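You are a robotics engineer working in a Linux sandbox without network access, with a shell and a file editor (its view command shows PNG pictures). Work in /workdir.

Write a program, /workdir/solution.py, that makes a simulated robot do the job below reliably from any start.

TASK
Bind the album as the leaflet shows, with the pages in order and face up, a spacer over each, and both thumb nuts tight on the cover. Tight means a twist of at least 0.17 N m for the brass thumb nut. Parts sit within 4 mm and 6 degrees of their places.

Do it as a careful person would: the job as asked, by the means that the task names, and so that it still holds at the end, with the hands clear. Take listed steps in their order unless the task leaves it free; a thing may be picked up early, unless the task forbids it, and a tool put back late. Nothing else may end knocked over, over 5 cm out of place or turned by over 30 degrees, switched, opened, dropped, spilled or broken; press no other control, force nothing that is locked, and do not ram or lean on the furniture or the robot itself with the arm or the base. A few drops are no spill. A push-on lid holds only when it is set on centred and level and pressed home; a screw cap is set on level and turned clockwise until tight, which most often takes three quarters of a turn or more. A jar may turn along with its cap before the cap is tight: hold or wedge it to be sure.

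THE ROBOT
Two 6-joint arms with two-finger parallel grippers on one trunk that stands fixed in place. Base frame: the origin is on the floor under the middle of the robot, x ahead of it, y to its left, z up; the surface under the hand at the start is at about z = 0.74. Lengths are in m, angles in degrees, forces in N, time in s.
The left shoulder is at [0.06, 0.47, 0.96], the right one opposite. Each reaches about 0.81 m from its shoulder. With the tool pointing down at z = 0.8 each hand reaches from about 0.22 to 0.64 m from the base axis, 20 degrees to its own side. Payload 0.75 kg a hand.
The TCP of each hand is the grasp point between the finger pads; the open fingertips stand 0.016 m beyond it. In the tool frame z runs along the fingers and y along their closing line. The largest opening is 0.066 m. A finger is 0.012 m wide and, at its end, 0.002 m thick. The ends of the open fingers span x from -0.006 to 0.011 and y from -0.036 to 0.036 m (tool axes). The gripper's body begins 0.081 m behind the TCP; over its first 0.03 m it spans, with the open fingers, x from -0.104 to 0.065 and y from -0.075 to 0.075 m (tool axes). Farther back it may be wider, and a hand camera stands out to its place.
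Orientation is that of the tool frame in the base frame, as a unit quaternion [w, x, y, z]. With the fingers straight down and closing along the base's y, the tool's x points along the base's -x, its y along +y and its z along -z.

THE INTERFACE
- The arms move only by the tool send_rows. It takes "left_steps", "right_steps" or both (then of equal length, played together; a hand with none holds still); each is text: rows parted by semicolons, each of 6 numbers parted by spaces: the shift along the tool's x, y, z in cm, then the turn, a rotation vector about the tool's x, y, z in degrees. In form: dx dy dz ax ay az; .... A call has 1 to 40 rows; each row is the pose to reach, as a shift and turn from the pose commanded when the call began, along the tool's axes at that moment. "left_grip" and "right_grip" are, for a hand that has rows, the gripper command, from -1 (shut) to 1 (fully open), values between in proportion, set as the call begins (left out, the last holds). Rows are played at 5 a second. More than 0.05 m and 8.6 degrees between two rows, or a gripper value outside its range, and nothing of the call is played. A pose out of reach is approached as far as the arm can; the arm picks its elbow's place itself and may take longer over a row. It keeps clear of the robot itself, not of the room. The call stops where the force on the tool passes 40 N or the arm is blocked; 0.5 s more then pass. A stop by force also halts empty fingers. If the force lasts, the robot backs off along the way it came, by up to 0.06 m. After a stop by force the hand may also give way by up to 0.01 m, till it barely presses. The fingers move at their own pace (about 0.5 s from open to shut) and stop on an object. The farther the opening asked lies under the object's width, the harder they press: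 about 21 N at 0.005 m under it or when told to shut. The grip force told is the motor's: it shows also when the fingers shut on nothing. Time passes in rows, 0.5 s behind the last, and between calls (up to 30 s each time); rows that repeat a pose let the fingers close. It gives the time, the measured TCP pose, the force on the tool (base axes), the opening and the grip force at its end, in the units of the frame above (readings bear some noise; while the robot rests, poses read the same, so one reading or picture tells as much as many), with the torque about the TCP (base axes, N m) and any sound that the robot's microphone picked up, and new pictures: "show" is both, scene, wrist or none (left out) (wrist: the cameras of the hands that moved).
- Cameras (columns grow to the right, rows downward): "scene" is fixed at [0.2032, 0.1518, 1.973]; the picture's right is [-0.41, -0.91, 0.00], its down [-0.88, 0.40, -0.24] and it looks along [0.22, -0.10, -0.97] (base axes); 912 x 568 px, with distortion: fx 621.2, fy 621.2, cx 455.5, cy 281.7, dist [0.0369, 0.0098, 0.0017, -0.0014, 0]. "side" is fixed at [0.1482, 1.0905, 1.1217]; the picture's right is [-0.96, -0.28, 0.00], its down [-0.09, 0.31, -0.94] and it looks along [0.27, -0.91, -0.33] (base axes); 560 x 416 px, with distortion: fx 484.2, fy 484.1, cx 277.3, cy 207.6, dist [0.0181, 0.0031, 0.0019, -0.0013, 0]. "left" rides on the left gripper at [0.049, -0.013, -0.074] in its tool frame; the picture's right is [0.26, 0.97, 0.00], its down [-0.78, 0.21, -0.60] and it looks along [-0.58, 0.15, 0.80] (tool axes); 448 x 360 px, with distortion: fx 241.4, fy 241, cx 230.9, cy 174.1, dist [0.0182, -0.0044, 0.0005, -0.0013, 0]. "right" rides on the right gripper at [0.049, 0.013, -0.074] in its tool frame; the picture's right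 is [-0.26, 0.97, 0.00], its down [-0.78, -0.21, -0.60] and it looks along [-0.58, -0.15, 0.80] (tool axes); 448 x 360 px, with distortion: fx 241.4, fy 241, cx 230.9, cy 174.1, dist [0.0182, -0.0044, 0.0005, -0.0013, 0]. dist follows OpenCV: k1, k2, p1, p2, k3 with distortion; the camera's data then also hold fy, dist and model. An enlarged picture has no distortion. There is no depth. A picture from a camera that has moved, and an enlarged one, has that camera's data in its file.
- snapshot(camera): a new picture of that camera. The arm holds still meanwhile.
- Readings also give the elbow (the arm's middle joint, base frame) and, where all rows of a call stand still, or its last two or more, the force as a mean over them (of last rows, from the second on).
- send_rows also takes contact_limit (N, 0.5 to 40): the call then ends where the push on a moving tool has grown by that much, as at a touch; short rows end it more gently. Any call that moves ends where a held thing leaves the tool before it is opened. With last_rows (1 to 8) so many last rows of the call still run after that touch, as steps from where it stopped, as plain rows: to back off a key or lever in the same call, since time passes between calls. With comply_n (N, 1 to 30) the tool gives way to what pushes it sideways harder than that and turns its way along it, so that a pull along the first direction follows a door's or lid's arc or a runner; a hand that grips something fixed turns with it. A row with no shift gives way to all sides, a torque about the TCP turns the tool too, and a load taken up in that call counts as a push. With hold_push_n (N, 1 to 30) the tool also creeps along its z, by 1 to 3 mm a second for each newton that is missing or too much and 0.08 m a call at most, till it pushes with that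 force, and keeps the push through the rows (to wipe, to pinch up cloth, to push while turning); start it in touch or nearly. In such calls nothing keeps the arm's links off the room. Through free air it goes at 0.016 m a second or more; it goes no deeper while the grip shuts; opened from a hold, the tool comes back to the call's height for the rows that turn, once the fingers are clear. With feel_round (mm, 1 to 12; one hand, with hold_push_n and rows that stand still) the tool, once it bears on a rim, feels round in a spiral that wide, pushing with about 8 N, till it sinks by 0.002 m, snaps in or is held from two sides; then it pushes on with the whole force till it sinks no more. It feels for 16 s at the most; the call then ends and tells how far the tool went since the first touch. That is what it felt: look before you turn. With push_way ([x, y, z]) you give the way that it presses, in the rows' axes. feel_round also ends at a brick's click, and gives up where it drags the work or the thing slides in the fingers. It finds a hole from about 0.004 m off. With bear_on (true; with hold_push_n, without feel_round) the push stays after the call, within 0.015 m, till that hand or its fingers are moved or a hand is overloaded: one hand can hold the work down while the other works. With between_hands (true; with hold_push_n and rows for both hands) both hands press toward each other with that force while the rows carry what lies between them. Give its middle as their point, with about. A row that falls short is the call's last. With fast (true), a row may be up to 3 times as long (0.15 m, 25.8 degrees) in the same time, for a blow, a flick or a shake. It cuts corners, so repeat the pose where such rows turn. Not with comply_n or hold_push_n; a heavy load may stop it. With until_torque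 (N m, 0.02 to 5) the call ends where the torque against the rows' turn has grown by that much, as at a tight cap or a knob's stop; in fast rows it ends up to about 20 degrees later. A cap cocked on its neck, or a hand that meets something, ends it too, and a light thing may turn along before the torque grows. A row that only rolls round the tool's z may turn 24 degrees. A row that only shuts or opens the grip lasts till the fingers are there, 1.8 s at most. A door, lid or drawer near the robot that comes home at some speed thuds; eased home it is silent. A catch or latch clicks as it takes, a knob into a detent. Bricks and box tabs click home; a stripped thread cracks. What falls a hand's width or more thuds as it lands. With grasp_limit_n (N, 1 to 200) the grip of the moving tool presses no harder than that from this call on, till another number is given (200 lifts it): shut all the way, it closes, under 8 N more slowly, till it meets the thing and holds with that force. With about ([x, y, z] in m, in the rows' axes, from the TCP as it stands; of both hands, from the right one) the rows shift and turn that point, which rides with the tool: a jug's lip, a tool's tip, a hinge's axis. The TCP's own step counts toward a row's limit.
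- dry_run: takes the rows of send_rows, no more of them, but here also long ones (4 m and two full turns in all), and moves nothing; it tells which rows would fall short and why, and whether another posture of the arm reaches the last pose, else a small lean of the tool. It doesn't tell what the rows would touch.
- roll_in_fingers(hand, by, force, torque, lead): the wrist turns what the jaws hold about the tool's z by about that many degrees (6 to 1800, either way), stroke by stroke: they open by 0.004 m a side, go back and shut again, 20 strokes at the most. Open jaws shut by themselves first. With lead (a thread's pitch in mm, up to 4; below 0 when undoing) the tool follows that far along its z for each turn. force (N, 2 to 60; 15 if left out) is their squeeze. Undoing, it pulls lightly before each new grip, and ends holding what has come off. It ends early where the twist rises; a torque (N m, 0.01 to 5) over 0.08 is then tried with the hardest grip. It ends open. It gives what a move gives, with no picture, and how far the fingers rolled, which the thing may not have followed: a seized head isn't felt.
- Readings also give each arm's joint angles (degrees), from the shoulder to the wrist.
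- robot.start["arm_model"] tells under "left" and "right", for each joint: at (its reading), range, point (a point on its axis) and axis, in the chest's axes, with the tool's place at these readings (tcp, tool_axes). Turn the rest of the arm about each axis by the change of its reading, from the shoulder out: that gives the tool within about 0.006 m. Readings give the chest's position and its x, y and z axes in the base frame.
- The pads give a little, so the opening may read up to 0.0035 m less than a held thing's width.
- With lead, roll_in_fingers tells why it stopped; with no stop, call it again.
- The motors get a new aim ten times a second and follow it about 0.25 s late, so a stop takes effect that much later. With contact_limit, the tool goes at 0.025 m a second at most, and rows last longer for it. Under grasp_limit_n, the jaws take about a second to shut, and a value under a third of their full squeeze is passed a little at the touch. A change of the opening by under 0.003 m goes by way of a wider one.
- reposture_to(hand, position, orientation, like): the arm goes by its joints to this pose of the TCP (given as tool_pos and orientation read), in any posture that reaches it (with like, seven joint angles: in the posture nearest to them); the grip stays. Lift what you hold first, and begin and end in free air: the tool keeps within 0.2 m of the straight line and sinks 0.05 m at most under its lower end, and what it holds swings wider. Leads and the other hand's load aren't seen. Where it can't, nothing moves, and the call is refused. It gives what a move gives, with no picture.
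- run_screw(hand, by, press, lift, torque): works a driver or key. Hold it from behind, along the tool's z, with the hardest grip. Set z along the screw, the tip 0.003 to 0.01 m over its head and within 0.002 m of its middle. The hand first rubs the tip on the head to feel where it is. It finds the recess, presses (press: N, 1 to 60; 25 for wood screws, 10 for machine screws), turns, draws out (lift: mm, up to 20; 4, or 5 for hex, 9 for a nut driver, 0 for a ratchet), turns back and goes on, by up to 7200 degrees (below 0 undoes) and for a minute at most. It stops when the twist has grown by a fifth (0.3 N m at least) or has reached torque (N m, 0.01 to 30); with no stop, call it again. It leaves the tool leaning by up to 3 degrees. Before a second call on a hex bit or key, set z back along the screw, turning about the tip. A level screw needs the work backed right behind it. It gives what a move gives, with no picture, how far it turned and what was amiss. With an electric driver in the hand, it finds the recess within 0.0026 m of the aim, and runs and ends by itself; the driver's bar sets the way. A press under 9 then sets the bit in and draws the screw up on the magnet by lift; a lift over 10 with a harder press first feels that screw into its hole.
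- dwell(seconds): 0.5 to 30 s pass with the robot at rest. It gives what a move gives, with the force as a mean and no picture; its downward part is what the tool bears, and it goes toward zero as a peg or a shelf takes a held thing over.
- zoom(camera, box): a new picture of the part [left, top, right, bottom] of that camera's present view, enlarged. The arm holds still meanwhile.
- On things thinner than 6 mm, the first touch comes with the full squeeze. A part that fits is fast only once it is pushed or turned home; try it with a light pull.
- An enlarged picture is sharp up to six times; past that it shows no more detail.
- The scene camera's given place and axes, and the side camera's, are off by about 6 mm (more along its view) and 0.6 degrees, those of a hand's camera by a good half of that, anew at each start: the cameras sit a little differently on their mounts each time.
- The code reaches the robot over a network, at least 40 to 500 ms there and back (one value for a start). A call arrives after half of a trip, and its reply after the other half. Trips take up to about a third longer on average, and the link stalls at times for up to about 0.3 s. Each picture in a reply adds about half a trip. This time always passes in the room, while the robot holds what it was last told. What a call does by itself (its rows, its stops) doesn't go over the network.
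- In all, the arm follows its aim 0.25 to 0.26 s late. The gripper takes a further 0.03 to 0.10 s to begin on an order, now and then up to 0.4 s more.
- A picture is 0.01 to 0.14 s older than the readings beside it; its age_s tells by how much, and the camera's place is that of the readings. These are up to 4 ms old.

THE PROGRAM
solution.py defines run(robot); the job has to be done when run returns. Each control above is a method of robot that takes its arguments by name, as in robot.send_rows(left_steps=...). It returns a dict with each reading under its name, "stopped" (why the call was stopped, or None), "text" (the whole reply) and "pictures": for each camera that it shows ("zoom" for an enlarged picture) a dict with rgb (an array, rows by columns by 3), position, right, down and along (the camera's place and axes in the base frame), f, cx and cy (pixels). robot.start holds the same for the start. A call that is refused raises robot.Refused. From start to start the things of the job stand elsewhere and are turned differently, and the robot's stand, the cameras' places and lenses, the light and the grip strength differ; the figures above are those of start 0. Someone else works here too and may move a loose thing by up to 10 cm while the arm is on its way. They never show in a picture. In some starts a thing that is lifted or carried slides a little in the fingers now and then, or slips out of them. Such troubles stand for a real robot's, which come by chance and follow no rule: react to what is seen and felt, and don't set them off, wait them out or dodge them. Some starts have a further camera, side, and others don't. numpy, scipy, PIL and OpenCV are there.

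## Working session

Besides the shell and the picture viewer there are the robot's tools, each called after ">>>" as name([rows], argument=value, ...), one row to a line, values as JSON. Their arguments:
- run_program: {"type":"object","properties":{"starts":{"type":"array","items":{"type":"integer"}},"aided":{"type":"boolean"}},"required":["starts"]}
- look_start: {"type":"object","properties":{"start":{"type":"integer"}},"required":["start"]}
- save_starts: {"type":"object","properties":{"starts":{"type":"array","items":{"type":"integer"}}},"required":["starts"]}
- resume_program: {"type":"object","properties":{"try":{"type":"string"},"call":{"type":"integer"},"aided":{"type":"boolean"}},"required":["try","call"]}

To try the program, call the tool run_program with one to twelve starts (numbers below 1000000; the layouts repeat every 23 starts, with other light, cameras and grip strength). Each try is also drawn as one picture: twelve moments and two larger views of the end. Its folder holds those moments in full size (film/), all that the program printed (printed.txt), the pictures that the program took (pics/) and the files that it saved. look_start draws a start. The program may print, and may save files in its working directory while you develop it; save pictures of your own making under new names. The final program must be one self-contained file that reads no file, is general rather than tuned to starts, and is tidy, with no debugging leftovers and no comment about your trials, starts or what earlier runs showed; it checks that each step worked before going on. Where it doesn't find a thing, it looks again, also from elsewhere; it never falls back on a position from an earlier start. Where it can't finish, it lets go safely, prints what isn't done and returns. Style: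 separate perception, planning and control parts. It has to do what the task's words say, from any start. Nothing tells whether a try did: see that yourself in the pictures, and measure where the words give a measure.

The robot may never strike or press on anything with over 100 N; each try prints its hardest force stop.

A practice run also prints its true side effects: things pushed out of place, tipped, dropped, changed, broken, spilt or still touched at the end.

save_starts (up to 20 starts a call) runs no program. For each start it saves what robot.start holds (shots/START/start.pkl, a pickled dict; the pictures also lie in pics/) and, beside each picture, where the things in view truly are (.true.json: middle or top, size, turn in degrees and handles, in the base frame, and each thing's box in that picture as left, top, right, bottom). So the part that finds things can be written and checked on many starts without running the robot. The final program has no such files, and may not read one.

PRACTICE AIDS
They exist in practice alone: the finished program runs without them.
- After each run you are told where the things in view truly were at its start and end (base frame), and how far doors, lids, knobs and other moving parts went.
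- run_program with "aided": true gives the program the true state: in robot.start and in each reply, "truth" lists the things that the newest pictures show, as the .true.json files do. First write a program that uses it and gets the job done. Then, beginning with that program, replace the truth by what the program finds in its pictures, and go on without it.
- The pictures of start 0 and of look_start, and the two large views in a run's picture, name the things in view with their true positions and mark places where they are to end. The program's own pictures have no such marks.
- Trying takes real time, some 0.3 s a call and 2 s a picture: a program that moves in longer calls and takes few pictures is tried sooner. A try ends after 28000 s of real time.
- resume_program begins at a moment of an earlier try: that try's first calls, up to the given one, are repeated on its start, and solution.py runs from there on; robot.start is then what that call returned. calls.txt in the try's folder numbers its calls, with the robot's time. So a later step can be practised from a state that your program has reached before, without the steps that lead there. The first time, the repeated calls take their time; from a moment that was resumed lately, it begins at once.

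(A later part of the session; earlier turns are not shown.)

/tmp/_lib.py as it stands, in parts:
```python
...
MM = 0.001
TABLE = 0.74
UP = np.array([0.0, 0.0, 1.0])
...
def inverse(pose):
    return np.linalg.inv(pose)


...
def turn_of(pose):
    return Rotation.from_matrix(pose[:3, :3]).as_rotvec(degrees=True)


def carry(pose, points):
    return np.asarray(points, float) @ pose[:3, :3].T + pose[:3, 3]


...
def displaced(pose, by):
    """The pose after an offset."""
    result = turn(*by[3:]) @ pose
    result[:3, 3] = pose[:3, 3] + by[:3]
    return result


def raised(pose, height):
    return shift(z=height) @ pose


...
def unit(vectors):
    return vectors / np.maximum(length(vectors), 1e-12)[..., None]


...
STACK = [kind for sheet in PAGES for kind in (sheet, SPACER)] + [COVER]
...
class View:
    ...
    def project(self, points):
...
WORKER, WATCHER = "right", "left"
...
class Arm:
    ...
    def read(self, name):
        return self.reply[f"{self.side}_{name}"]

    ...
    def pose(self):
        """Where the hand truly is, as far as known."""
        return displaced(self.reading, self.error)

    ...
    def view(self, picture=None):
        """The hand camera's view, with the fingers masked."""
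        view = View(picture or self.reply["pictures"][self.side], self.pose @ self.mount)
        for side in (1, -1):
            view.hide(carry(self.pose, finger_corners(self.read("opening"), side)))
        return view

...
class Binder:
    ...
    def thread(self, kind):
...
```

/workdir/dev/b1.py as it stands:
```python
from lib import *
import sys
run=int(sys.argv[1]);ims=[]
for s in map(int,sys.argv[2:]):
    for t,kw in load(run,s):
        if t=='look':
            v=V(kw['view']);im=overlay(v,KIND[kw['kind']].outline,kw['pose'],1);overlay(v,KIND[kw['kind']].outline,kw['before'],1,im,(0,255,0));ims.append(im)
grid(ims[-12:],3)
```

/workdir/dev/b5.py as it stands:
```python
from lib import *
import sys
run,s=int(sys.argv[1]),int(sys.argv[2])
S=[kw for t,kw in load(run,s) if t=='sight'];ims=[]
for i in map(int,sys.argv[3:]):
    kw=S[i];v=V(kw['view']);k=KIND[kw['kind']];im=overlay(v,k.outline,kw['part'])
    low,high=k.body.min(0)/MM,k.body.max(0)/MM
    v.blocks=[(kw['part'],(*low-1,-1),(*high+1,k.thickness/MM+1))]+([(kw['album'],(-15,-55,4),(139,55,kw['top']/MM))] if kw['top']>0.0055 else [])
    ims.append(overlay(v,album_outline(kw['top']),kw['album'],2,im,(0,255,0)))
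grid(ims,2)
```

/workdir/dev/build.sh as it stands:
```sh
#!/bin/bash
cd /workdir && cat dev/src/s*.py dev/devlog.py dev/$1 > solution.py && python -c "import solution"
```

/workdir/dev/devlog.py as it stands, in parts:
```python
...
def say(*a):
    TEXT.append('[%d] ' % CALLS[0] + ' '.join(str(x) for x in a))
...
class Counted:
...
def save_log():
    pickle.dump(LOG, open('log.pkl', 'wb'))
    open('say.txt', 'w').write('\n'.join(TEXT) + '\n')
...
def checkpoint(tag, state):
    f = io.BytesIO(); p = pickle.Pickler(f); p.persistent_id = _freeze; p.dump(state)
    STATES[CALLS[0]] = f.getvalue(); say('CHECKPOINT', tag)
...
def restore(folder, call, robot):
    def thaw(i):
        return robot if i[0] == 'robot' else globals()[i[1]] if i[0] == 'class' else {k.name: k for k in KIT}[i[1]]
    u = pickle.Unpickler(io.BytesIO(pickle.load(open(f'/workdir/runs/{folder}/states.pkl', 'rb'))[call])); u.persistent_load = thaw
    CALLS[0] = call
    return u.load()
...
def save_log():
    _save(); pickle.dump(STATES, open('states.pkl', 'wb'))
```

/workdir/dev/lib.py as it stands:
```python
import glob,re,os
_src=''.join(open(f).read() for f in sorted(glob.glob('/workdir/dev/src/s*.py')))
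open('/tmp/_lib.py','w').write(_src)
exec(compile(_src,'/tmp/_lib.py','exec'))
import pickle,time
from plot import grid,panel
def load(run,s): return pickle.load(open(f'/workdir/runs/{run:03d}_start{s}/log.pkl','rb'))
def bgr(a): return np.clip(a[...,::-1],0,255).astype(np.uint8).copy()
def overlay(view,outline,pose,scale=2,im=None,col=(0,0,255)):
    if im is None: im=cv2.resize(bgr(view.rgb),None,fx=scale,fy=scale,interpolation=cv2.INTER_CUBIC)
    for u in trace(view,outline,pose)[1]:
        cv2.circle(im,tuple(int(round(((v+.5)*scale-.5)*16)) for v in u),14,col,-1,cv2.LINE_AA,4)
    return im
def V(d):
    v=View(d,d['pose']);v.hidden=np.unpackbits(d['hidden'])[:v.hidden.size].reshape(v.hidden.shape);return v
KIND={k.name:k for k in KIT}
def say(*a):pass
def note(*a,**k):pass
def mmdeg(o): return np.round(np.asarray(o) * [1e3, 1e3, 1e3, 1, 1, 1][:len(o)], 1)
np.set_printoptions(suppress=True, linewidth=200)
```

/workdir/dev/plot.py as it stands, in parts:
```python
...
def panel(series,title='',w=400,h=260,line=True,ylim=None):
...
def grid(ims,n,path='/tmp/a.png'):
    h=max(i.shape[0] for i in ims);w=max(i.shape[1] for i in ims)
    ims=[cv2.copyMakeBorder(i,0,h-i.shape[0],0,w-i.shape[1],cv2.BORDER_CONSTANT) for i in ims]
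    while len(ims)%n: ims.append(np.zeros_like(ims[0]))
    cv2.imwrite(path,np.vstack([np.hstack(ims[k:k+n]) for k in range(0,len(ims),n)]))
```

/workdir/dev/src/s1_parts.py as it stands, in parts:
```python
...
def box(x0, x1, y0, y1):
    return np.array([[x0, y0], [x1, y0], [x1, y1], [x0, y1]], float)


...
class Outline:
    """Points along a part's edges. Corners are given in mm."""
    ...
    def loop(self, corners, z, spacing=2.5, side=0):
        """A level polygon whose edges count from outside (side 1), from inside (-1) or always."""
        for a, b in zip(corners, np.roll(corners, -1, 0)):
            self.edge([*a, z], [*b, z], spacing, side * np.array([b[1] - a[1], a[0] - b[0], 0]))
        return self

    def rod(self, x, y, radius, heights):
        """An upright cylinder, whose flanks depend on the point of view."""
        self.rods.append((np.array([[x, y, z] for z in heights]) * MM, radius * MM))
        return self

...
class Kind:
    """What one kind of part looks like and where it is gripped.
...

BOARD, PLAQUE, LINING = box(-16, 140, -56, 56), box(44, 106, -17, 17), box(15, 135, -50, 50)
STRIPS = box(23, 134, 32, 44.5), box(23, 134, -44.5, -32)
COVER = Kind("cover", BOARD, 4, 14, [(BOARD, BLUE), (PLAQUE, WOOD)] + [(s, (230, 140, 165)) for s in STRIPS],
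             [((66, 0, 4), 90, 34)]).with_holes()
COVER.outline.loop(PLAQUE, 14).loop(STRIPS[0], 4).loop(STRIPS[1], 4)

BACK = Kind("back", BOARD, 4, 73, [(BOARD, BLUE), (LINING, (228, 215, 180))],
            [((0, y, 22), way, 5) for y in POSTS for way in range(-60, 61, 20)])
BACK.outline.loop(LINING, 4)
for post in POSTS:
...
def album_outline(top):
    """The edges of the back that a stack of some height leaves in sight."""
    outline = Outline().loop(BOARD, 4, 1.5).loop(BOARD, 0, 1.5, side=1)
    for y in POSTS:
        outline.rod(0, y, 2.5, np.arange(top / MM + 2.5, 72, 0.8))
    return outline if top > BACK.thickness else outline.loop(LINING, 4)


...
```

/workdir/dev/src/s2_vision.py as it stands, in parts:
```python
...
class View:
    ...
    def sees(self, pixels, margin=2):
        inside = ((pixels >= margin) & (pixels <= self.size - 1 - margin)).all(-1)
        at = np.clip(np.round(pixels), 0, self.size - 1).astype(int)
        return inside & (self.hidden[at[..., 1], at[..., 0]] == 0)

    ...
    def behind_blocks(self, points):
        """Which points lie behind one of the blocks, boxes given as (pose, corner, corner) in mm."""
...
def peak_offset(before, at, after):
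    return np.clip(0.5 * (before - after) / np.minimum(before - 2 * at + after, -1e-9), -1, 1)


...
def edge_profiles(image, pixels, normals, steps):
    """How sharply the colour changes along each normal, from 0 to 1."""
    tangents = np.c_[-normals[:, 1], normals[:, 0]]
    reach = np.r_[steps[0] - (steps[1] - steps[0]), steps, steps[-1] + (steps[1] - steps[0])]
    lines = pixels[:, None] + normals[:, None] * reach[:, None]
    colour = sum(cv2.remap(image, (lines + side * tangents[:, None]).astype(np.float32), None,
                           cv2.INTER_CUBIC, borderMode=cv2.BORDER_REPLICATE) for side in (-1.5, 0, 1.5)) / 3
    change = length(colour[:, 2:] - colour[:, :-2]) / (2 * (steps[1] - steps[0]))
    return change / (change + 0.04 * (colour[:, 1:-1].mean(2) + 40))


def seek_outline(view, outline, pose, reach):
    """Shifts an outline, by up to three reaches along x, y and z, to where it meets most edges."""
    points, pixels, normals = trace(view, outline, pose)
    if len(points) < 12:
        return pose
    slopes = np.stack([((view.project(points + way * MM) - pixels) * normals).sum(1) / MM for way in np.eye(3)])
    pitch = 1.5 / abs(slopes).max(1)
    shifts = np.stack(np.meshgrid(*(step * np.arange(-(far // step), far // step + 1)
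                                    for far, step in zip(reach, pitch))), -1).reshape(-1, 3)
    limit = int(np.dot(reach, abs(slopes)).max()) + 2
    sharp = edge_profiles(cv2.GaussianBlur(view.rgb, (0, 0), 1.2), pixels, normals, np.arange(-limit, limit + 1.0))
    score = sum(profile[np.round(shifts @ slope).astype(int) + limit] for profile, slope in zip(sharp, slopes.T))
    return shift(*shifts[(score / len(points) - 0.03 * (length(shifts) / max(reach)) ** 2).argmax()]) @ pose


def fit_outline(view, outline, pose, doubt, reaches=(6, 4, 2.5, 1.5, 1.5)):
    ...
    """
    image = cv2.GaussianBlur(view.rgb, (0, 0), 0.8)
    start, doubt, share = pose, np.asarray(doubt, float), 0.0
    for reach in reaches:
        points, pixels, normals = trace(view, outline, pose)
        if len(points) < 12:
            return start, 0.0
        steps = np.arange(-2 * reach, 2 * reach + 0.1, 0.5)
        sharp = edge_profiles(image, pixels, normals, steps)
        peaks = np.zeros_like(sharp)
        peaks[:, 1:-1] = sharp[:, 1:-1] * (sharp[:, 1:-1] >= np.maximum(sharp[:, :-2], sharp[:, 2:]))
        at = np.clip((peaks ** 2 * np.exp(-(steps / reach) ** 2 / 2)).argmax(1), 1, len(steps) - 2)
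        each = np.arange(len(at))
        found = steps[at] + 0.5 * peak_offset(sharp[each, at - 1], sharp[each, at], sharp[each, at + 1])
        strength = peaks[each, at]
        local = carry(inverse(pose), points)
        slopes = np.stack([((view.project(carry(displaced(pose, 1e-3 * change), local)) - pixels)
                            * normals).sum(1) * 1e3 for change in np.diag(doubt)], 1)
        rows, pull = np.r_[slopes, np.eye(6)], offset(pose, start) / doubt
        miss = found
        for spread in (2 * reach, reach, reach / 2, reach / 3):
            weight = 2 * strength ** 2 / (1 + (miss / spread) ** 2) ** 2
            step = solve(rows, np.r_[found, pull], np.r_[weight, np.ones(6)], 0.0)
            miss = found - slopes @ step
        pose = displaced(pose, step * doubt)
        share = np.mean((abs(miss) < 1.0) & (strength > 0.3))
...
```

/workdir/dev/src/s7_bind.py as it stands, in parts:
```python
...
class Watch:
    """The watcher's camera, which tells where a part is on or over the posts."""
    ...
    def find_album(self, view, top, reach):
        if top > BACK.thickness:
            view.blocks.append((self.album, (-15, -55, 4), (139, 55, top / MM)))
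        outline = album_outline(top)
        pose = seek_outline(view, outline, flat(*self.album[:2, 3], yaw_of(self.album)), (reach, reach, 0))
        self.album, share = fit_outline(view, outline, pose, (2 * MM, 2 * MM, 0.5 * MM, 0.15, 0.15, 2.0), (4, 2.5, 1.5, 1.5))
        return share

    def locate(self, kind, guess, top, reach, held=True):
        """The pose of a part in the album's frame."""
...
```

View /tmp/a.png

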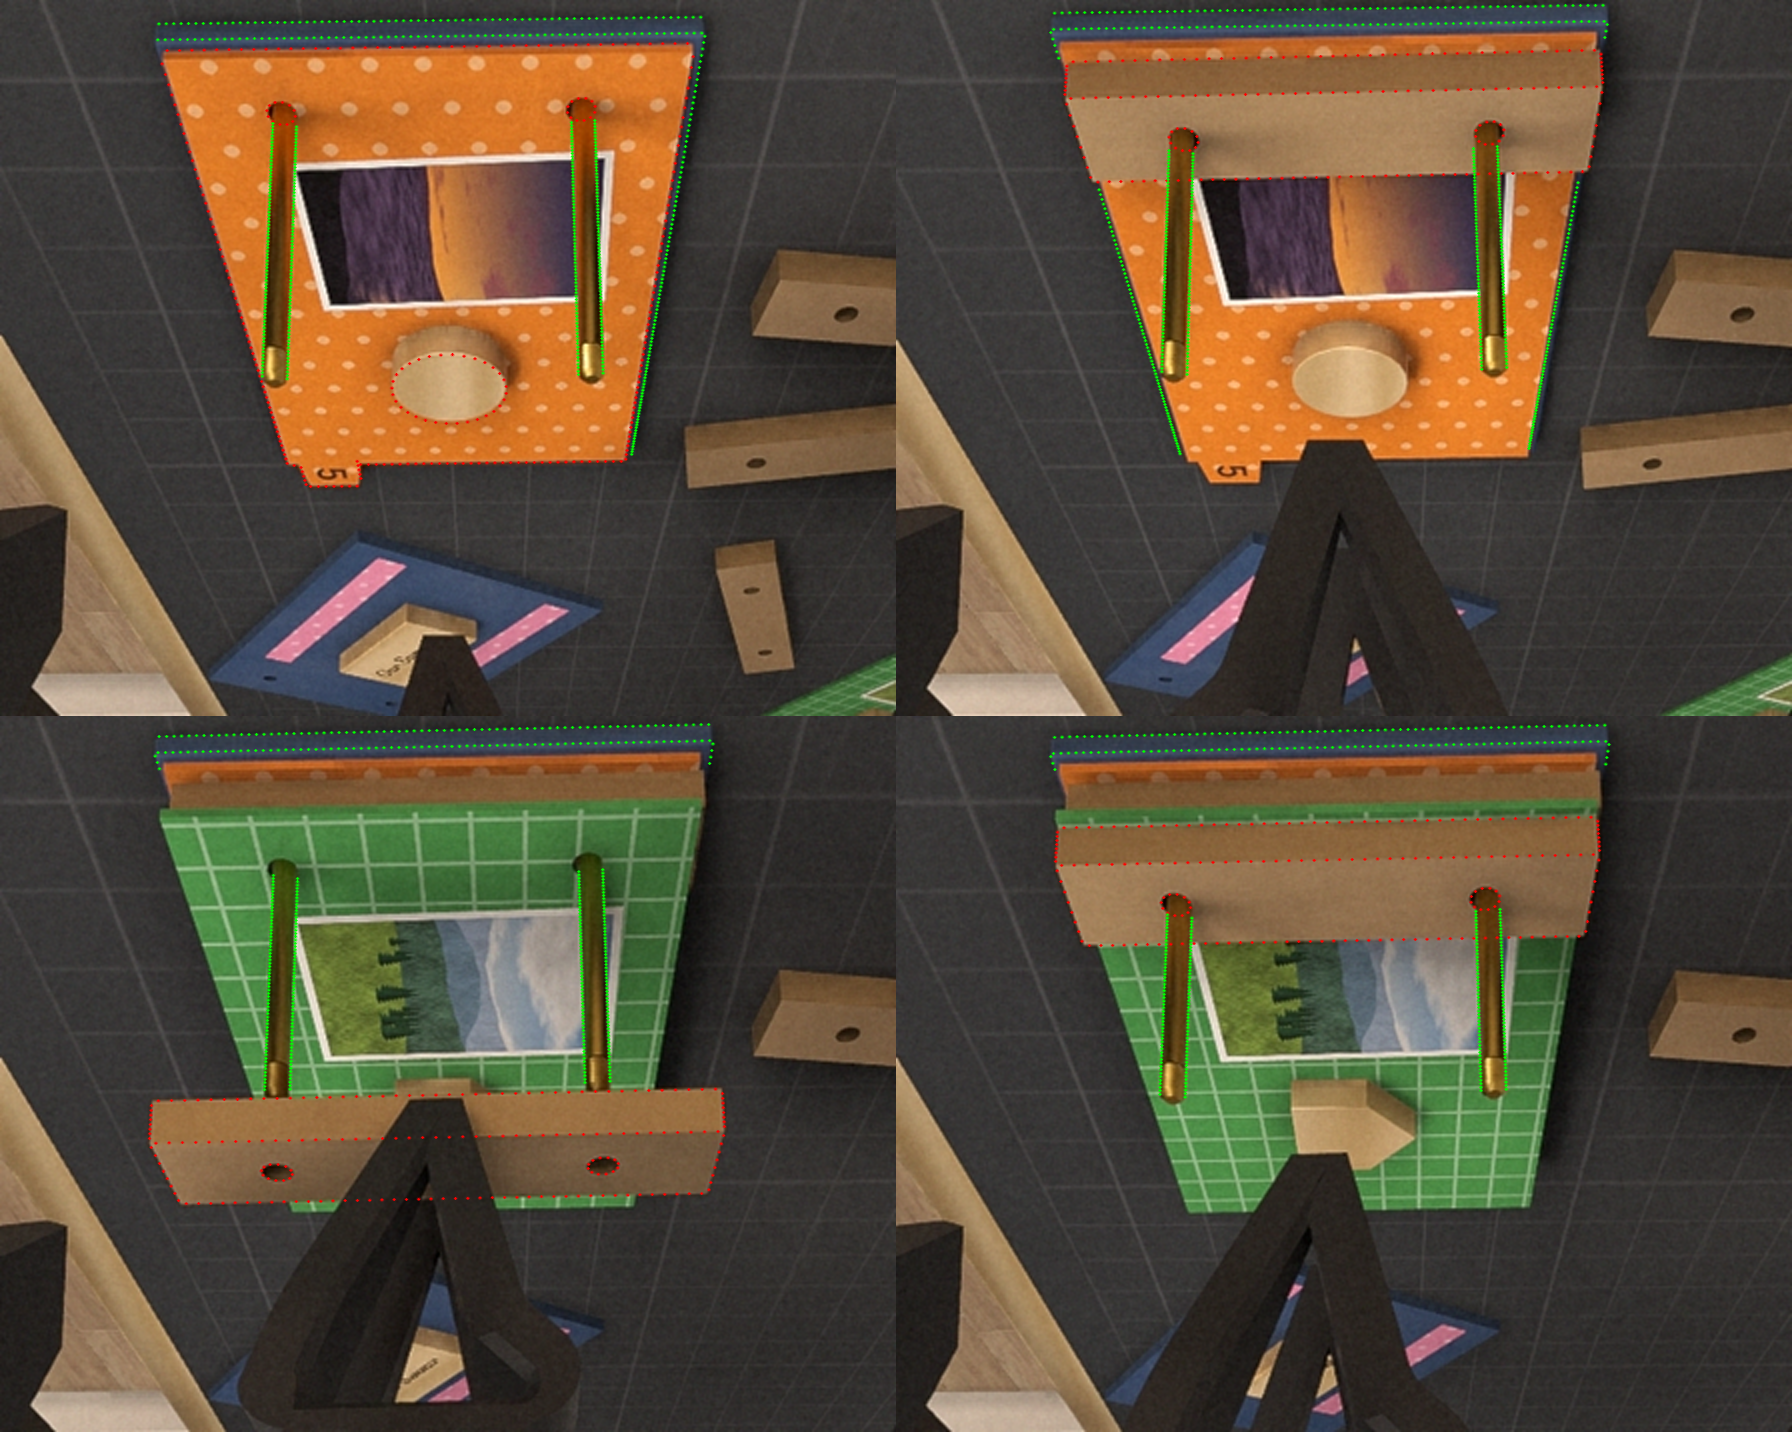

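```bash
cd /workdir/dev; cat > b6.py <<'EOF'
from lib import *
import sys
from scipy.ndimage import gaussian_filter1d
S=[kw for t,kw in load(20,2) if t=='sight']
ims=[]
def prof(v,pts,tan):
    px=v.project(pts);al=unit(v.project(pts+tan*1e-4)-px);n=np.c_[al[:,1],-al[:,0]]
    st=np.arange(-8,8.01,.25);l=(px[:,None]+n[:,None]*st[:,None]).astype(np.float32)
    return st,cv2.remap(v.rgb,l,None,cv2.INTER_CUBIC).mean(0)
def seg(v,P,a,b,t):
    a,b=np.array(a)*MM,np.array(b)*MM;pts=carry(P,np.linspace(a,b,60));st,c=prof(v,pts,np.tile(P[:3,:3]@unit(b-a),(60,1)))
    ims.append(panel([(st,c[:,2]),(st,c[:,0]),(st,c[:,1])],t,330,200))
kw=S[1];v=V(kw['view']);A=kw['album'];P=kw['part']
seg(v,A,(-16,-50,4),(-16,50,4),'board spine top')
seg(v,A,(-10,56,4),(60,56,4),'board +y');seg(v,A,(60,-56,4),(-10,-56,4),'board -y')
seg(v,A,(15,-20,4),(15,20,4),'lining near')
seg(v,A,(20,50,4),(60,50,4),'lining +y')
seg(v,A,(0,32,30),(0,32,55),'post +');seg(v,A,(0,-32,30),(0,-32,55),'post -')
seg(v,P,(-14,-25,0),(-14,25,0),'page spine foot');seg(v,P,(-10,54,2),(100,54,2),'page +y');seg(v,P,(100,-54,2),(-10,-54,2),'page -y')
kw=S[16];v=V(kw['view']);A=kw['album'];P=kw['part']
seg(v,P,(-11,-50,0),(-11,-15,0),'spacer foot');seg(v,P,(-11,-50,9),(-11,-15,9),'spacer crease');seg(v,P,(11,-40,9),(11,-25,9),'spacer far');seg(v,P,(-9,54,9),(9,54,9),'spacer+y');seg(v,P,(9,-54,9),(-9,-54,9),'spacer-y')
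seg(v,A,(-16,-50,4),(-16,50,4),'board spine top')
grid(ims,4)
EOF
python b6.py
```

```text
(no output)
```

View /tmp/a.png

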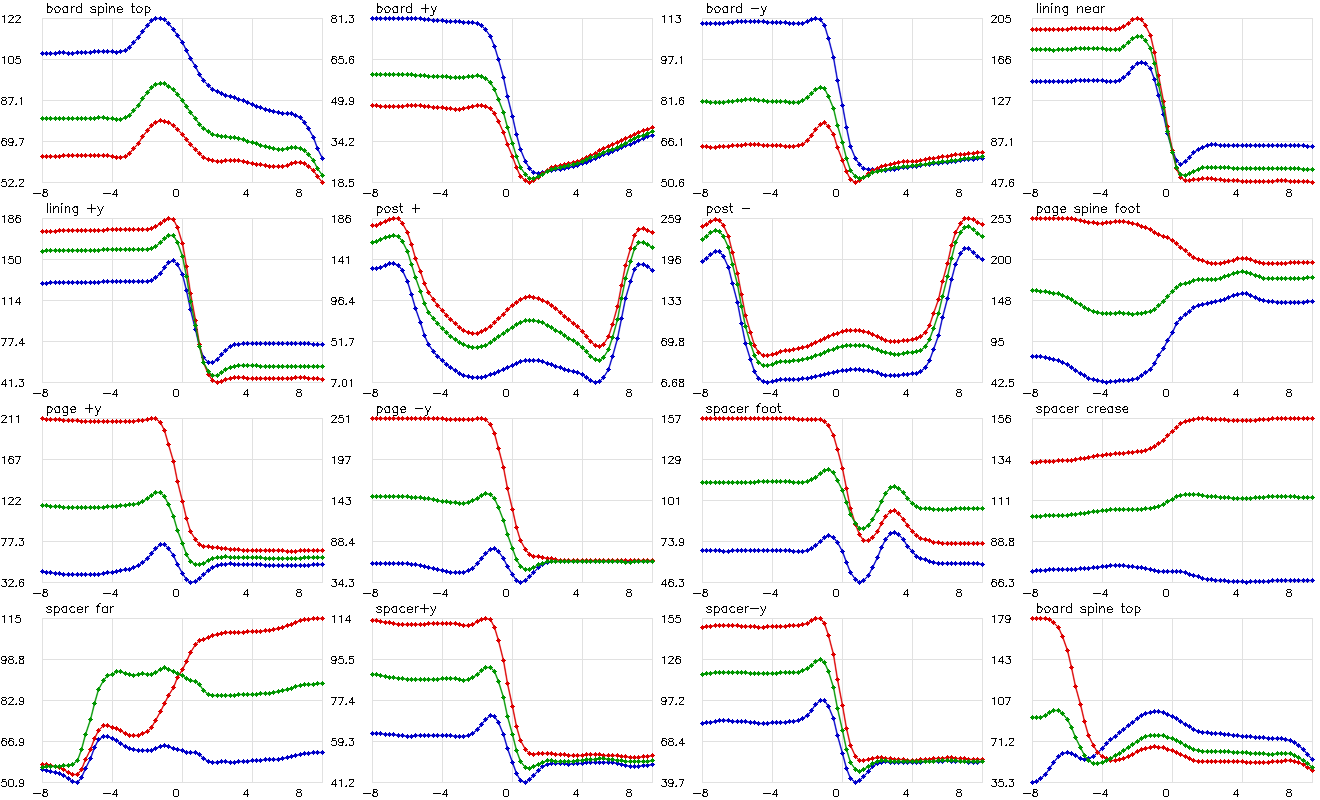

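```bash
cd /workdir; python - <<'EOF'
p='dev/src/s2_vision.py';s=open(p).read()
s=s.replace('''    """How sharply the colour changes along each normal, from 0 to 1."""''','''    """How fast the colour changes along each normal, and how distinct that is, from 0 to 1."""''')
s=s.replace("    return change / (change + 0.04","    return change, change / (change + 0.04")
s=s.replace("    sharp = edge_profiles(cv2.GaussianBlur(view.rgb, (0, 0), 1.2)","    _, sharp = edge_profiles(cv2.GaussianBlur(view.rgb, (0, 0), 1.2)")
s=s.replace("        sharp = edge_profiles(image, pixels, normals, steps)","        change, sharp = edge_profiles(image, pixels, normals, steps)")
s=s.replace("(sharp[:, 1:-1] >= np.maximum(sharp[:, :-2], sharp[:, 2:]))","(change[:, 1:-1] >= np.maximum(change[:, :-2], change[:, 2:]))")
s=s.replace("peak_offset(sharp[each, at - 1], sharp[each, at], sharp[each, at + 1])","peak_offset(change[each, at - 1], change[each, at], change[each, at + 1])")
s=s.replace("for change in np.diag(doubt)], 1)","for way in np.diag(doubt)], 1)").replace("1e-3 * change), local)","1e-3 * way), local)")
open(p,'w').write(s)
EOF
cd dev; cat > b7.py <<'EOF'
# bundle adjustment of the back's dimensions and of the camera tilt, from watcher pictures
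from lib import *
import sys
from scipy.optimize import least_squares
def measure(v,pts,tan,reach=3):
    px=v.project(pts);al=unit(v.project(pts+tan*1e-4)-px);n=np.c_[al[:,1],-al[:,0]]
    st=np.arange(-reach,reach+.1,.5);ch,sh=edge_profiles(cv2.GaussianBlur(v.rgb,(0,0),.8),px,n,st)
    at=ch.argmax(1).clip(1,len(st)-2);e=np.arange(len(at))
    f=st[at]+.5*peak_offset(ch[e,at-1],ch[e,at],ch[e,at+1])
    return px+n*f[:,None],n,sh[e,at]*(abs(f)<reach-.6)*v.sees(px)*~v.behind_blocks(pts)
P0=dict(th=5,foot=0,sx=-16,sxf=-16,by=56,far=140,lx=15,ly=50,lf=135,r=2.5,tip=73)
def groups(p,A,v):
    G={}
    def seg(n,a,b,k=40):
        a,b=np.array(a,float),np.array(b,float);G[n]=(np.linspace(a,b,k)*MM,np.tile(unit(b-a),(k,1)))
    seg('foot',(p['sxf'],-52,0),(p['sxf'],52,0));seg('far',(p['far'],-52,p['th']),(p['far'],52,p['th']))
    for s in(1,-1):
        seg(f'side{s}',(-12,s*p['by'],p['th']),(130,s*p['by'],p['th']));seg(f'lside{s}',(18,s*p['ly'],p['th']),(130,s*p['ly'],p['th']))
        eye=carry(inverse(A),v.eye)/MM;fl=unit(np.cross(eye-[0,32*s,0],UP))*p['r']
        for t in(1,-1): seg(f'post{s}{t}',np.array([0,32*s,8])+t*fl,np.array([0,32*s,62])+t*fl)
    seg('lnear',(p['lx'],-25,p['th']),(p['lx'],25,p['th']));seg('lfar',(p['lf'],-45,p['th']),(p['lf'],45,p['th']))
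    return G
for run,s in[(18,2),(20,2)]:
  for kw in [kw for t,kw in load(run,s) if t=='sight' and kw['top']<0.0055][:3]:
    v=V(kw['view']);A=raised(kw['album'],-0.5*MM);v.blocks=[(kw['part'],(-16,-56,-1),(140,56,3))]
    M={n:measure(v,carry(A,g[0]),g[1]@A[:3,:3].T) for n,g in groups(P0,A,v).items()}
    free=['th','by','lx','ly','lf','r','far']
    def res(x,det=False):
        p=dict(P0,**dict(zip(free,x[6:])));B=displaced(A,x[:6]*[MM,MM,MM,1,1,1]);G=groups(p,B,v)
        R={n:((v.project(carry(B,G[n][0]))-M[n][0])*M[n][1]).sum(1)*(M[n][2]>.3) for n in G}
        if det:return R,B
        return np.concatenate(list(R.values())+[(x[6:]-[P0[k] for k in free])*.1,turn_of(B)[:2]*0+B[2,:2]*57*3,[(B[2,3]-TABLE)*1e3*.3]])
    o=least_squares(res,np.r_[np.zeros(6),[P0[k] for k in free]],loss='soft_l1',f_scale=.3);R,B=res(o.x,1)
    print(np.round(o.x[:6],2),'z %.2f'%((B[2,3]-TABLE)*1e3),np.round(B[2,:2]*57.3,2),dict(zip(free,np.round(o.x[6:],2).tolist())),{n:round(float(np.std(r)),2) for n,r in R.items()})
EOF
python b7.py
```

```text
[ 0.08  0.71  1.28  0.28  0.09 -0.03] z 1.07 [ 0.1  -0.05] {'th': 4.49, 'by': 55.6, 'lx': 14.61, 'ly': 49.98, 'lf': 135.0, 'r': 2.37, 'far': 140.0} {'foot': 0.15, 'far': 0.0, 'side1': 0.1, 'lside1': 0.05, 'post11': 0.18, 'post1-1': 0.2, 'side-1': 0.07, 'lside-1': 0.75, 'post-11': 0.12, 'post-1-1': 0.12, 'lnear': 0.07, 'lfar': 0.0}
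[ 0.09  0.69  1.27  0.27  0.05 -0.05] z 0.64 [ 0.17 -0.04] {'th': 4.59, 'by': 55.58, 'lx': 14.47, 'ly': 49.97, 'lf': 135.0, 'r': 2.38, 'far': 140.0} {'foot': 0.12, 'far': 0.0, 'side1': 0.11, 'lside1': 0.04, 'post11': 0.28, 'post1-1': 0.22, 'side-1': 0.06, 'lside-1': 0.65, 'post-11': 0.14, 'post-1-1': 0.1, 'lnear': 0.06, 'lfar': 0.0}
[ 0.06  0.8   1.36  0.4   0.04 -0.03] z 0.60 [ 0.08 -0.07] {'th': 4.29, 'by': 55.66, 'lx': 14.84, 'ly': 50.05, 'lf': 135.0, 'r': 2.39, 'far': 140.0} {'foot': 0.16, 'far': 0.0, 'side1': 0.09, 'lside1': 0.04, 'post11': 0.2, 'post1-1': 0.14, 'side-1': 0.07, 'lside-1': 0.48, 'post-11': 0.17, 'post-1-1': 0.09, 'lnear': 0.07, 'lfar': 0.0}
[ 0.08  0.54  1.15  0.03  0.09 -0.03] z 1.12 [ 0.25 -0.12] {'th': 4.46, 'by': 55.62, 'lx': 14.67, 'ly': 50.02, 'lf': 135.0, 'r': 2.37, 'far': 140.0} {'foot': 0.13, 'far': 0.0, 'side1': 0.1, 'lside1': 0.03, 'post11': 0.16, 'post1-1': 0.28, 'side-1': 0.08, 'lside-1': 0.59, 'post-11': 0.15, 'post-1-1': 0.1, 'lnear': 0.08, 'lfar': 0.0}
[ 0.08  0.54  1.17 -0.02  0.05 -0.03] z 1.21 [ 0.28 -0.1 ] {'th': 4.64, 'by': 55.57, 'lx': 14.43, 'ly': 49.97, 'lf': 135.0, 'r': 2.38, 'far': 140.0} {'foot': 0.1, 'far': 0.0, 'side1': 0.08, 'lside1': 0.03, 'post11': 0.14, 'post1-1': 0.3, 'side-1': 0.05, 'lside-1': 0.54, 'post-11': 0.14, 'post-1-1': 0.08, 'lnear': 0.06, 'lfar': 0.0}
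[0.03 0.59 1.17 0.17 0.03 0.02] z 1.03 [ 0.09 -0.12] {'th': 4.32, 'by': 55.67, 'lx': 14.88, 'ly': 50.05, 'lf': 135.0, 'r': 2.38, 'far': 140.0} {'foot': 0.15, 'far': 0.0, 'side1': 0.11, 'lside1': 0.03, 'post11': 0.34, 'post1-1': 0.1, 'side-1': 0.06, 'lside-1': 0.04, 'post-11': 0.09, 'post-1-1': 0.07, 'lnear': 0.09, 'lfar': 0.0}
```

```bash
cd /workdir; python - <<'EOF'
p='dev/src/s1_parts.py';s=open(p).read()
s=s.replace("box(-16, 140, -56, 56), box(44, 106","box(-15.7, 139.7, -55.7, 55.7), box(44, 106")
s=s.replace('Kind("cover", BOARD, 4,','Kind("cover", BOARD, 5,').replace('Kind("back", BOARD, 4,','Kind("back", BOARD, 5,')
s=s.replace("((66, 0, 4), 90, 34)","((66, 0, 5), 90, 34)").replace("loop(STRIPS[0], 4).loop(STRIPS[1], 4)","loop(STRIPS[0], 5).loop(STRIPS[1], 5)")
s=s.replace("loop(LINING, 4)","loop(LINING, 5)").replace("Outline().loop(BOARD, 4, 1.5).loop(BOARD, 0, 1.5, side=1)","Outline().loop(BOARD, 4.7, 1.5, side=-1).loop(BOARD, 0.3, 1.5, side=1)")
s=s.replace("outline.rod(0, y, 2.5, np.arange","outline.rod(0, y, 2.38, np.arange")
open(p,'w').write(s)
p='dev/src/s7_bind.py';s=open(p).read()
s=s.replace("(-15, -55, 4), (139","(-15, -55, 5), (139")
open(p,'w').write(s)
EOF
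cd dev; cat > b8.py <<'EOF'
# refit logged watcher pictures with the present code
from lib import *
import sys,types
def refit(run,s,dtop=0,only=None):
  W=Watch.__new__(Watch);out=[]
  for i,kw in enumerate([kw for t,kw in load(run,s) if t=='sight']):
    if only and i not in only: continue
    v=V(kw['view']);W.album=kw['before'] if not out or only else W.album;W.fix=np.eye(4);W.box=None
    pic=dict(rgb=kw['view']['rgb'],f=v.focal[0],cx=v.centre[0],cy=v.centre[1],position=v.eye,right=v.pose[:3,0],down=v.pose[:3,1],along=v.pose[:3,2])
    W.bench=types.SimpleNamespace(robot=types.SimpleNamespace(zoom=lambda **k:{'pictures':{'zoom':pic}}),arms={WORKER:types.SimpleNamespace(reading=None)})
    rel=W.locate(KIND[kw['kind']],kw['guess'],kw['top']+dtop,8*MM,kw['held']);out.append((kw,rel,W.album))
  return out
if __name__=='__main__':
  import lib
  lib.say=lambda *a:print(*a)
  refit(int(sys.argv[1]),int(sys.argv[2]),float(sys.argv[3])*MM if len(sys.argv)>3 else 0)
EOF
python b8.py 20 2 1 | cut -c1-100
```

```text
sight orange page share 1.00 0.99 rel [ 0.31  3.16 84.48 -0.44 -0.28 -0.62] surprise [ 1.4  3.5 -2. 
sight orange page share 1.00 1.00 rel [ 0.57  0.86 80.26  0.32 -0.07 -0.15] surprise [-0.1  0.8  0.8
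sight orange page share 0.95 0.99 rel [ 0.23 -0.35 66.54 -0.01 -0.3   0.05] surprise [ 0.5 -0.3 -0. 
sight orange page share 0.94 0.93 rel [-0.27 -0.68  6.04 -0.12 -0.06 -0.09] surprise [ 0.2 -0.5 -0.2
sight orange page share 0.94 0.93 rel [-0.52 -0.54  5.58 -0.04 -0.03 -0.02] surprise [-0.5 -0.5  1.6
sight spacer share 1.00 0.96 rel [ 1.04  3.02 86.2  -0.09  0.13  0.26] surprise [ 0.4 -0.3  1.5 -0.2
sight spacer share 1.00 0.97 rel [ 0.86  0.1  79.24 -0.37  0.18 -0.31] surprise [ 1.  -0.2 -0.2 -0.1
sight spacer share 1.00 0.95 rel [ 0.17 -0.15 67.91  0.02  0.15 -0.13] surprise [ 0.6  0.1 -0.5 -0.1
sight spacer share 0.96 0.83 rel [-0.23  0.26  8.71  0.29  0.09 -0.66] surprise [ 2.3 -1.4 -0.7  0.3
sight spacer share 0.97 0.85 rel [-0.85  0.65  7.75  0.22 -0.18  1.  ] surprise [-0.9  0.7  1.7  0.2
sight green page share 0.99 0.97 rel [ 5.24  5.52 87.17  0.1  -0.04 -0.93] surprise [ 3.1  2.3 -0.4 
sight green page share 1.00 0.97 rel [ 1.41 -0.01 78.64  0.16 -0.06  0.03] surprise [ 0.8 -0.3 -0.3 
sight green page share 1.00 0.99 rel [ 0.07  0.01 67.94 -0.04  0.01 -0.02] surprise [ 0.7 -0.1 -0.  
sight green page share 0.98 0.96 rel [-0.06 -0.6  17.03 -0.01  0.29 -0.13] surprise [ 0.7 -0.5 -0.6 
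sight green page share 0.96 0.98 rel [-0.11 -0.57 16.36 -0.1   0.1  -0.15] surprise [-0.1 -0.6  1.4 
sight spacer share 0.95 0.96 rel [ 3.63  6.35 86.44  0.7   0.56 -0.05] surprise [-0.  -0.5 -0.9 -0.1
sight spacer share 1.00 0.96 rel [ 0.49  0.56 79.78 -0.08  0.37  0.22] surprise [ 0.1 -0.4  0.5 -0.1
sight spacer share 1.00 0.95 rel [ 0.34 -0.18 67.89  0.05 -0.24  0.14] surprise [ 0.6 -0.2 -0.1 -0. 
sight spacer share 0.94 0.82 rel [-0.55 -0.52 19.62  0.04  0.06  0.02] surprise [ 0.8  0.  -0.2 -0. 
sight spacer share 0.91 0.96 rel [-0.56 -0.61 18.22 -0.01 -0.05 -0.1 ] surprise [-0.6 -0.6  1.2 -0. 
```

```bash
cd /workdir; cat > dev/x3.py <<'EOF'

def run(robot):
    robot = Counted(robot); t0 = time.time()
    try:
        binder = restore('020_start2', 121, robot); binder.top += MM
        for kind in STACK[4:]:
            binder.thread(kind); checkpoint('done ' + kind.name, binder)
    except Exception:
        say(traceback.format_exc())
    say('real', time.time() - t0)
    save_log()
EOF
dev/build.sh x3.py
```

```text
(no output)
```

>>> resume_program(try="020_start2", call=121)

```text
start 2: the program ran to its end; ended at 402 s after 77 calls; force stops 0; side effects: album purple page is still touched; picture: runs/021_start2/film.png
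truly, at the start (base frame, m): album back middle [0.384, 0.013, 0.777], turned -101.0 degrees; orange album page middle [0.286, 0.199, 0.745], turned -89.0 degrees; album spacer middle [0.525, -0.14, 0.744], turned 94.0 degrees; green album page middle [0.318, -0.204, 0.745], turned -76.0 degrees; album spacer middle [0.495, -0.203, 0.744], turned -97.0 degrees; purple album page middle [0.57, 0.49, 0.745], turned 119.0 degrees; album spacer middle [0.485, -0.266, 0.744], turned -80.0 degrees; yellow album page middle [0.316, 0.431, 0.745], turned -91.0 degrees; album spacer middle [0.551, -0.077, 0.744], turned -107.0 degrees; pink album page middle [0.487, 0.223, 0.745], turned -73.0 degrees; album spacer middle [0.48, -0.394, 0.744], turned -163.0 degrees; album cover middle [0.326, -0.425, 0.747], turned 58.0 degrees; brass thumb nut middle [0.509, 0.096, 0.746], turned -37.0 degrees; brass thumb nut middle [0.281, 0.043, 0.746], turned 38.0 degrees
truly, at the end (base frame, m): album back middle [0.359, -0.192, 0.777], turned -90.0 degrees; orange album page middle [0.358, -0.199, 0.751], turned -90.0 degrees; album spacer middle [0.525, -0.14, 0.744], turned 94.0 degrees; green album page middle [0.358, -0.199, 0.762], turned -90.0 degrees; album spacer middle [0.495, -0.203, 0.744], turned -97.0 degrees; purple album page middle [0.36, -0.203, 0.818], turned -90.0 degrees; album spacer middle [0.358, -0.13, 0.763], turned 90.0 degrees; yellow album page middle [0.316, 0.431, 0.745], turned -91.0 degrees; album spacer middle [0.551, -0.077, 0.744], turned -107.0 degrees; pink album page middle [0.487, 0.223, 0.745], turned -73.0 degrees; album spacer middle [0.359, -0.13, 0.751], turned 91.0 degrees; album cover middle [0.326, -0.425, 0.747], turned 58.0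 degrees; brass thumb nut middle [0.509, 0.096, 0.746], turned -37.0 degrees; brass thumb nut middle [0.281, 0.043, 0.746], turned 38.0 degrees; album leaflet middle [0.778, 0.038, 0.873], turned -79.0 degrees
```

```bash
cd /workdir; grep -v -e ' off ' -e '\] look' -e settle runs/021*/say.txt | cut -c1-150
```

```text
[121] hop purple page left tilt 0 [0.58  0.492] -> [0.4   0.088] -105 []
[129] placed 0.0331 [-0.4 -1.7  3.9 -0.1 -0.4  0. ]
[131] fetch purple page tilt 0 cost 2.8
[141] post True 0.89 [ 5.6 -3.   0.7  2.8] [149, 25, 313, 157] [-10.9   0.2   1.1  -0.1   0.    0.1]
[142] sight purple page share 0.98 0.78 rel [-0.49  3.25 82.81 -0.18 -0.44  0.04] surprise [ 0.6 -1.8 -2.9 -0.2 -0.3  0.3] album [ 1.  -1.2  0.5 -0.  
[144] sight purple page share 0.97 0.80 rel [-0.57 -0.04 80.54  0.2   0.07 -0.14] surprise [-0.9  0.7  2.1  0.2  0.1 -0.1] album [ 0.1 -0.4 -0.5  0.  
[148] sight purple page share 0.97 0.86 rel [-0.96  0.41 72.24  0.16  0.47  0.18] surprise [ 0.  -0.5  0.2 -0.   0.3  0.3] album [-0.1  0.5  0.1 -0.  
[150] sight purple page share 0.98 0.82 rel [-0.05  0.26 78.37 -0.19  0.1  -0.14] surprise [ 0.4  0.3  0.  -0.1  0.  -0.1] album [-0.1  0.   0.1 -0.  
[154] sight purple page share 0.97 0.80 rel [-1.41  0.48 72.57  0.1   0.25  0.38] surprise [-0.5 -0.2  0.6  0.1  0.1  0.2] album [ 0.3 -0.2 -0.5  0.  
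[156] sight purple page share 0.98 0.84 rel [ 0.49  0.05 79.25 -0.14  0.06  0.21] surprise [ 0.9  0.1 -0.8 -0.2  0.   0.1] album [-0.1  0.5  0.7 -0.1 
[160] sight purple page share 0.98 0.88 rel [ 0.02  0.45 72.11  0.06  0.52 -0.01] surprise [-0.1 -0.3  0.3 -0.   0.3  0.2] album [ 0.2  0.2 -0.2  0.  
[162] sight purple page share 0.97 0.86 rel [ 0.14  0.5  78.43 -0.18 -0.08 -0.07] surprise [ 0.  -0.2  0.2 -0.1  0.  -0. ] album [-0.1 -0.   0.1 -0.  
[169] sight purple page share 0.99 0.86 rel [-1.46 -0.41 72.26  0.06  0.4   0.62] surprise [-0.  -0.1  0.4 -0.1  0.3  0.2] album [ 0.1  0.2 -0.2  0.  
[171] sight purple page share 0.98 0.82 rel [-0.23  0.21 79.92 -0.18  0.11 -0.11] surprise [ 0.1 -0.2  0.3  0.1 -0.   0.1] album [-0.1 -0.   0.1  0.  
[177] sight purple page share 0.97 0.85 rel [-0.94  0.81 72.24  0.08  0.34  0.31] surprise [ 0.3 -0.1 -0.  -0.2  0.2  0.1] album [ 0.1  0.3 -0.1  0.  
[179] sight purple page share 0.99 0.87 rel [-0.84  0.11 79.2   0.14  0.13 -0.02] surprise [-0.1  0.3 -0.1  0.1 -0.1  0. ] album [-0.   0.1  0.1  0.  
[183] sight purple page share 0.97 0.89 rel [-0.9  -0.14 72.39  0.08  0.31  0.07] surprise [-0.1 -0.7  0.2 -0.1  0.2  0.2] album [ 0.2  0.1 -0.1 -0.  
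[185] sight purple page share 0.95 0.84 rel [ 0.96  0.3  79.13 -0.09 -0.2  -0.14] surprise [ 0.4  0.5 -0.1 -0.  -0.  -0.1] album [-0.1  0.2  0.2 -0.  
[193] sight purple page share 0.97 0.84 rel [ 0.02 -0.4  72.74  0.26  0.37  0.53] surprise [-0.3 -0.4  0.8 -0.   0.2  0.2] album [ 0.1 -0.2 -0.5  0.  
[195] sight purple page share 0.97 0.82 rel [-0.21 -0.15 78.83 -0.06 -0.09  0.02] surprise [-0.3 -0.1 -0.  -0.1 -0.1  0.1] album [-0.  -0.2 -0.1  0.  
[198] sight purple page share 0.97 0.82 rel [-1.94  0.47 72.53  0.31  0.58  0.1 ] surprise [ 0.9  0.1 -0.3  0.   0.  -0. ] album [ 0.1  0.5  0.3 -0.  
[198] Traceback (most recent call last):
  File "solution.py", line 1454, in run
    binder.thread(kind); checkpoint('done ' + kind.name, binder)
    ~~~~~~~~~~~~~^^^^^^
  File "solution.py", line 1391, in thread
    raise Trouble(f"the {kind.name} does not go on the posts")
<run_path>.Trouble: the purple page does not go on the posts

[198] real 132.47417402267456
```

```bash
cd /workdir/dev; python b5.py 21 2 0 2 6 12; cp /tmp/a.png /tmp/b.png; python b1.py 21 2
```

```text
(no output)
```

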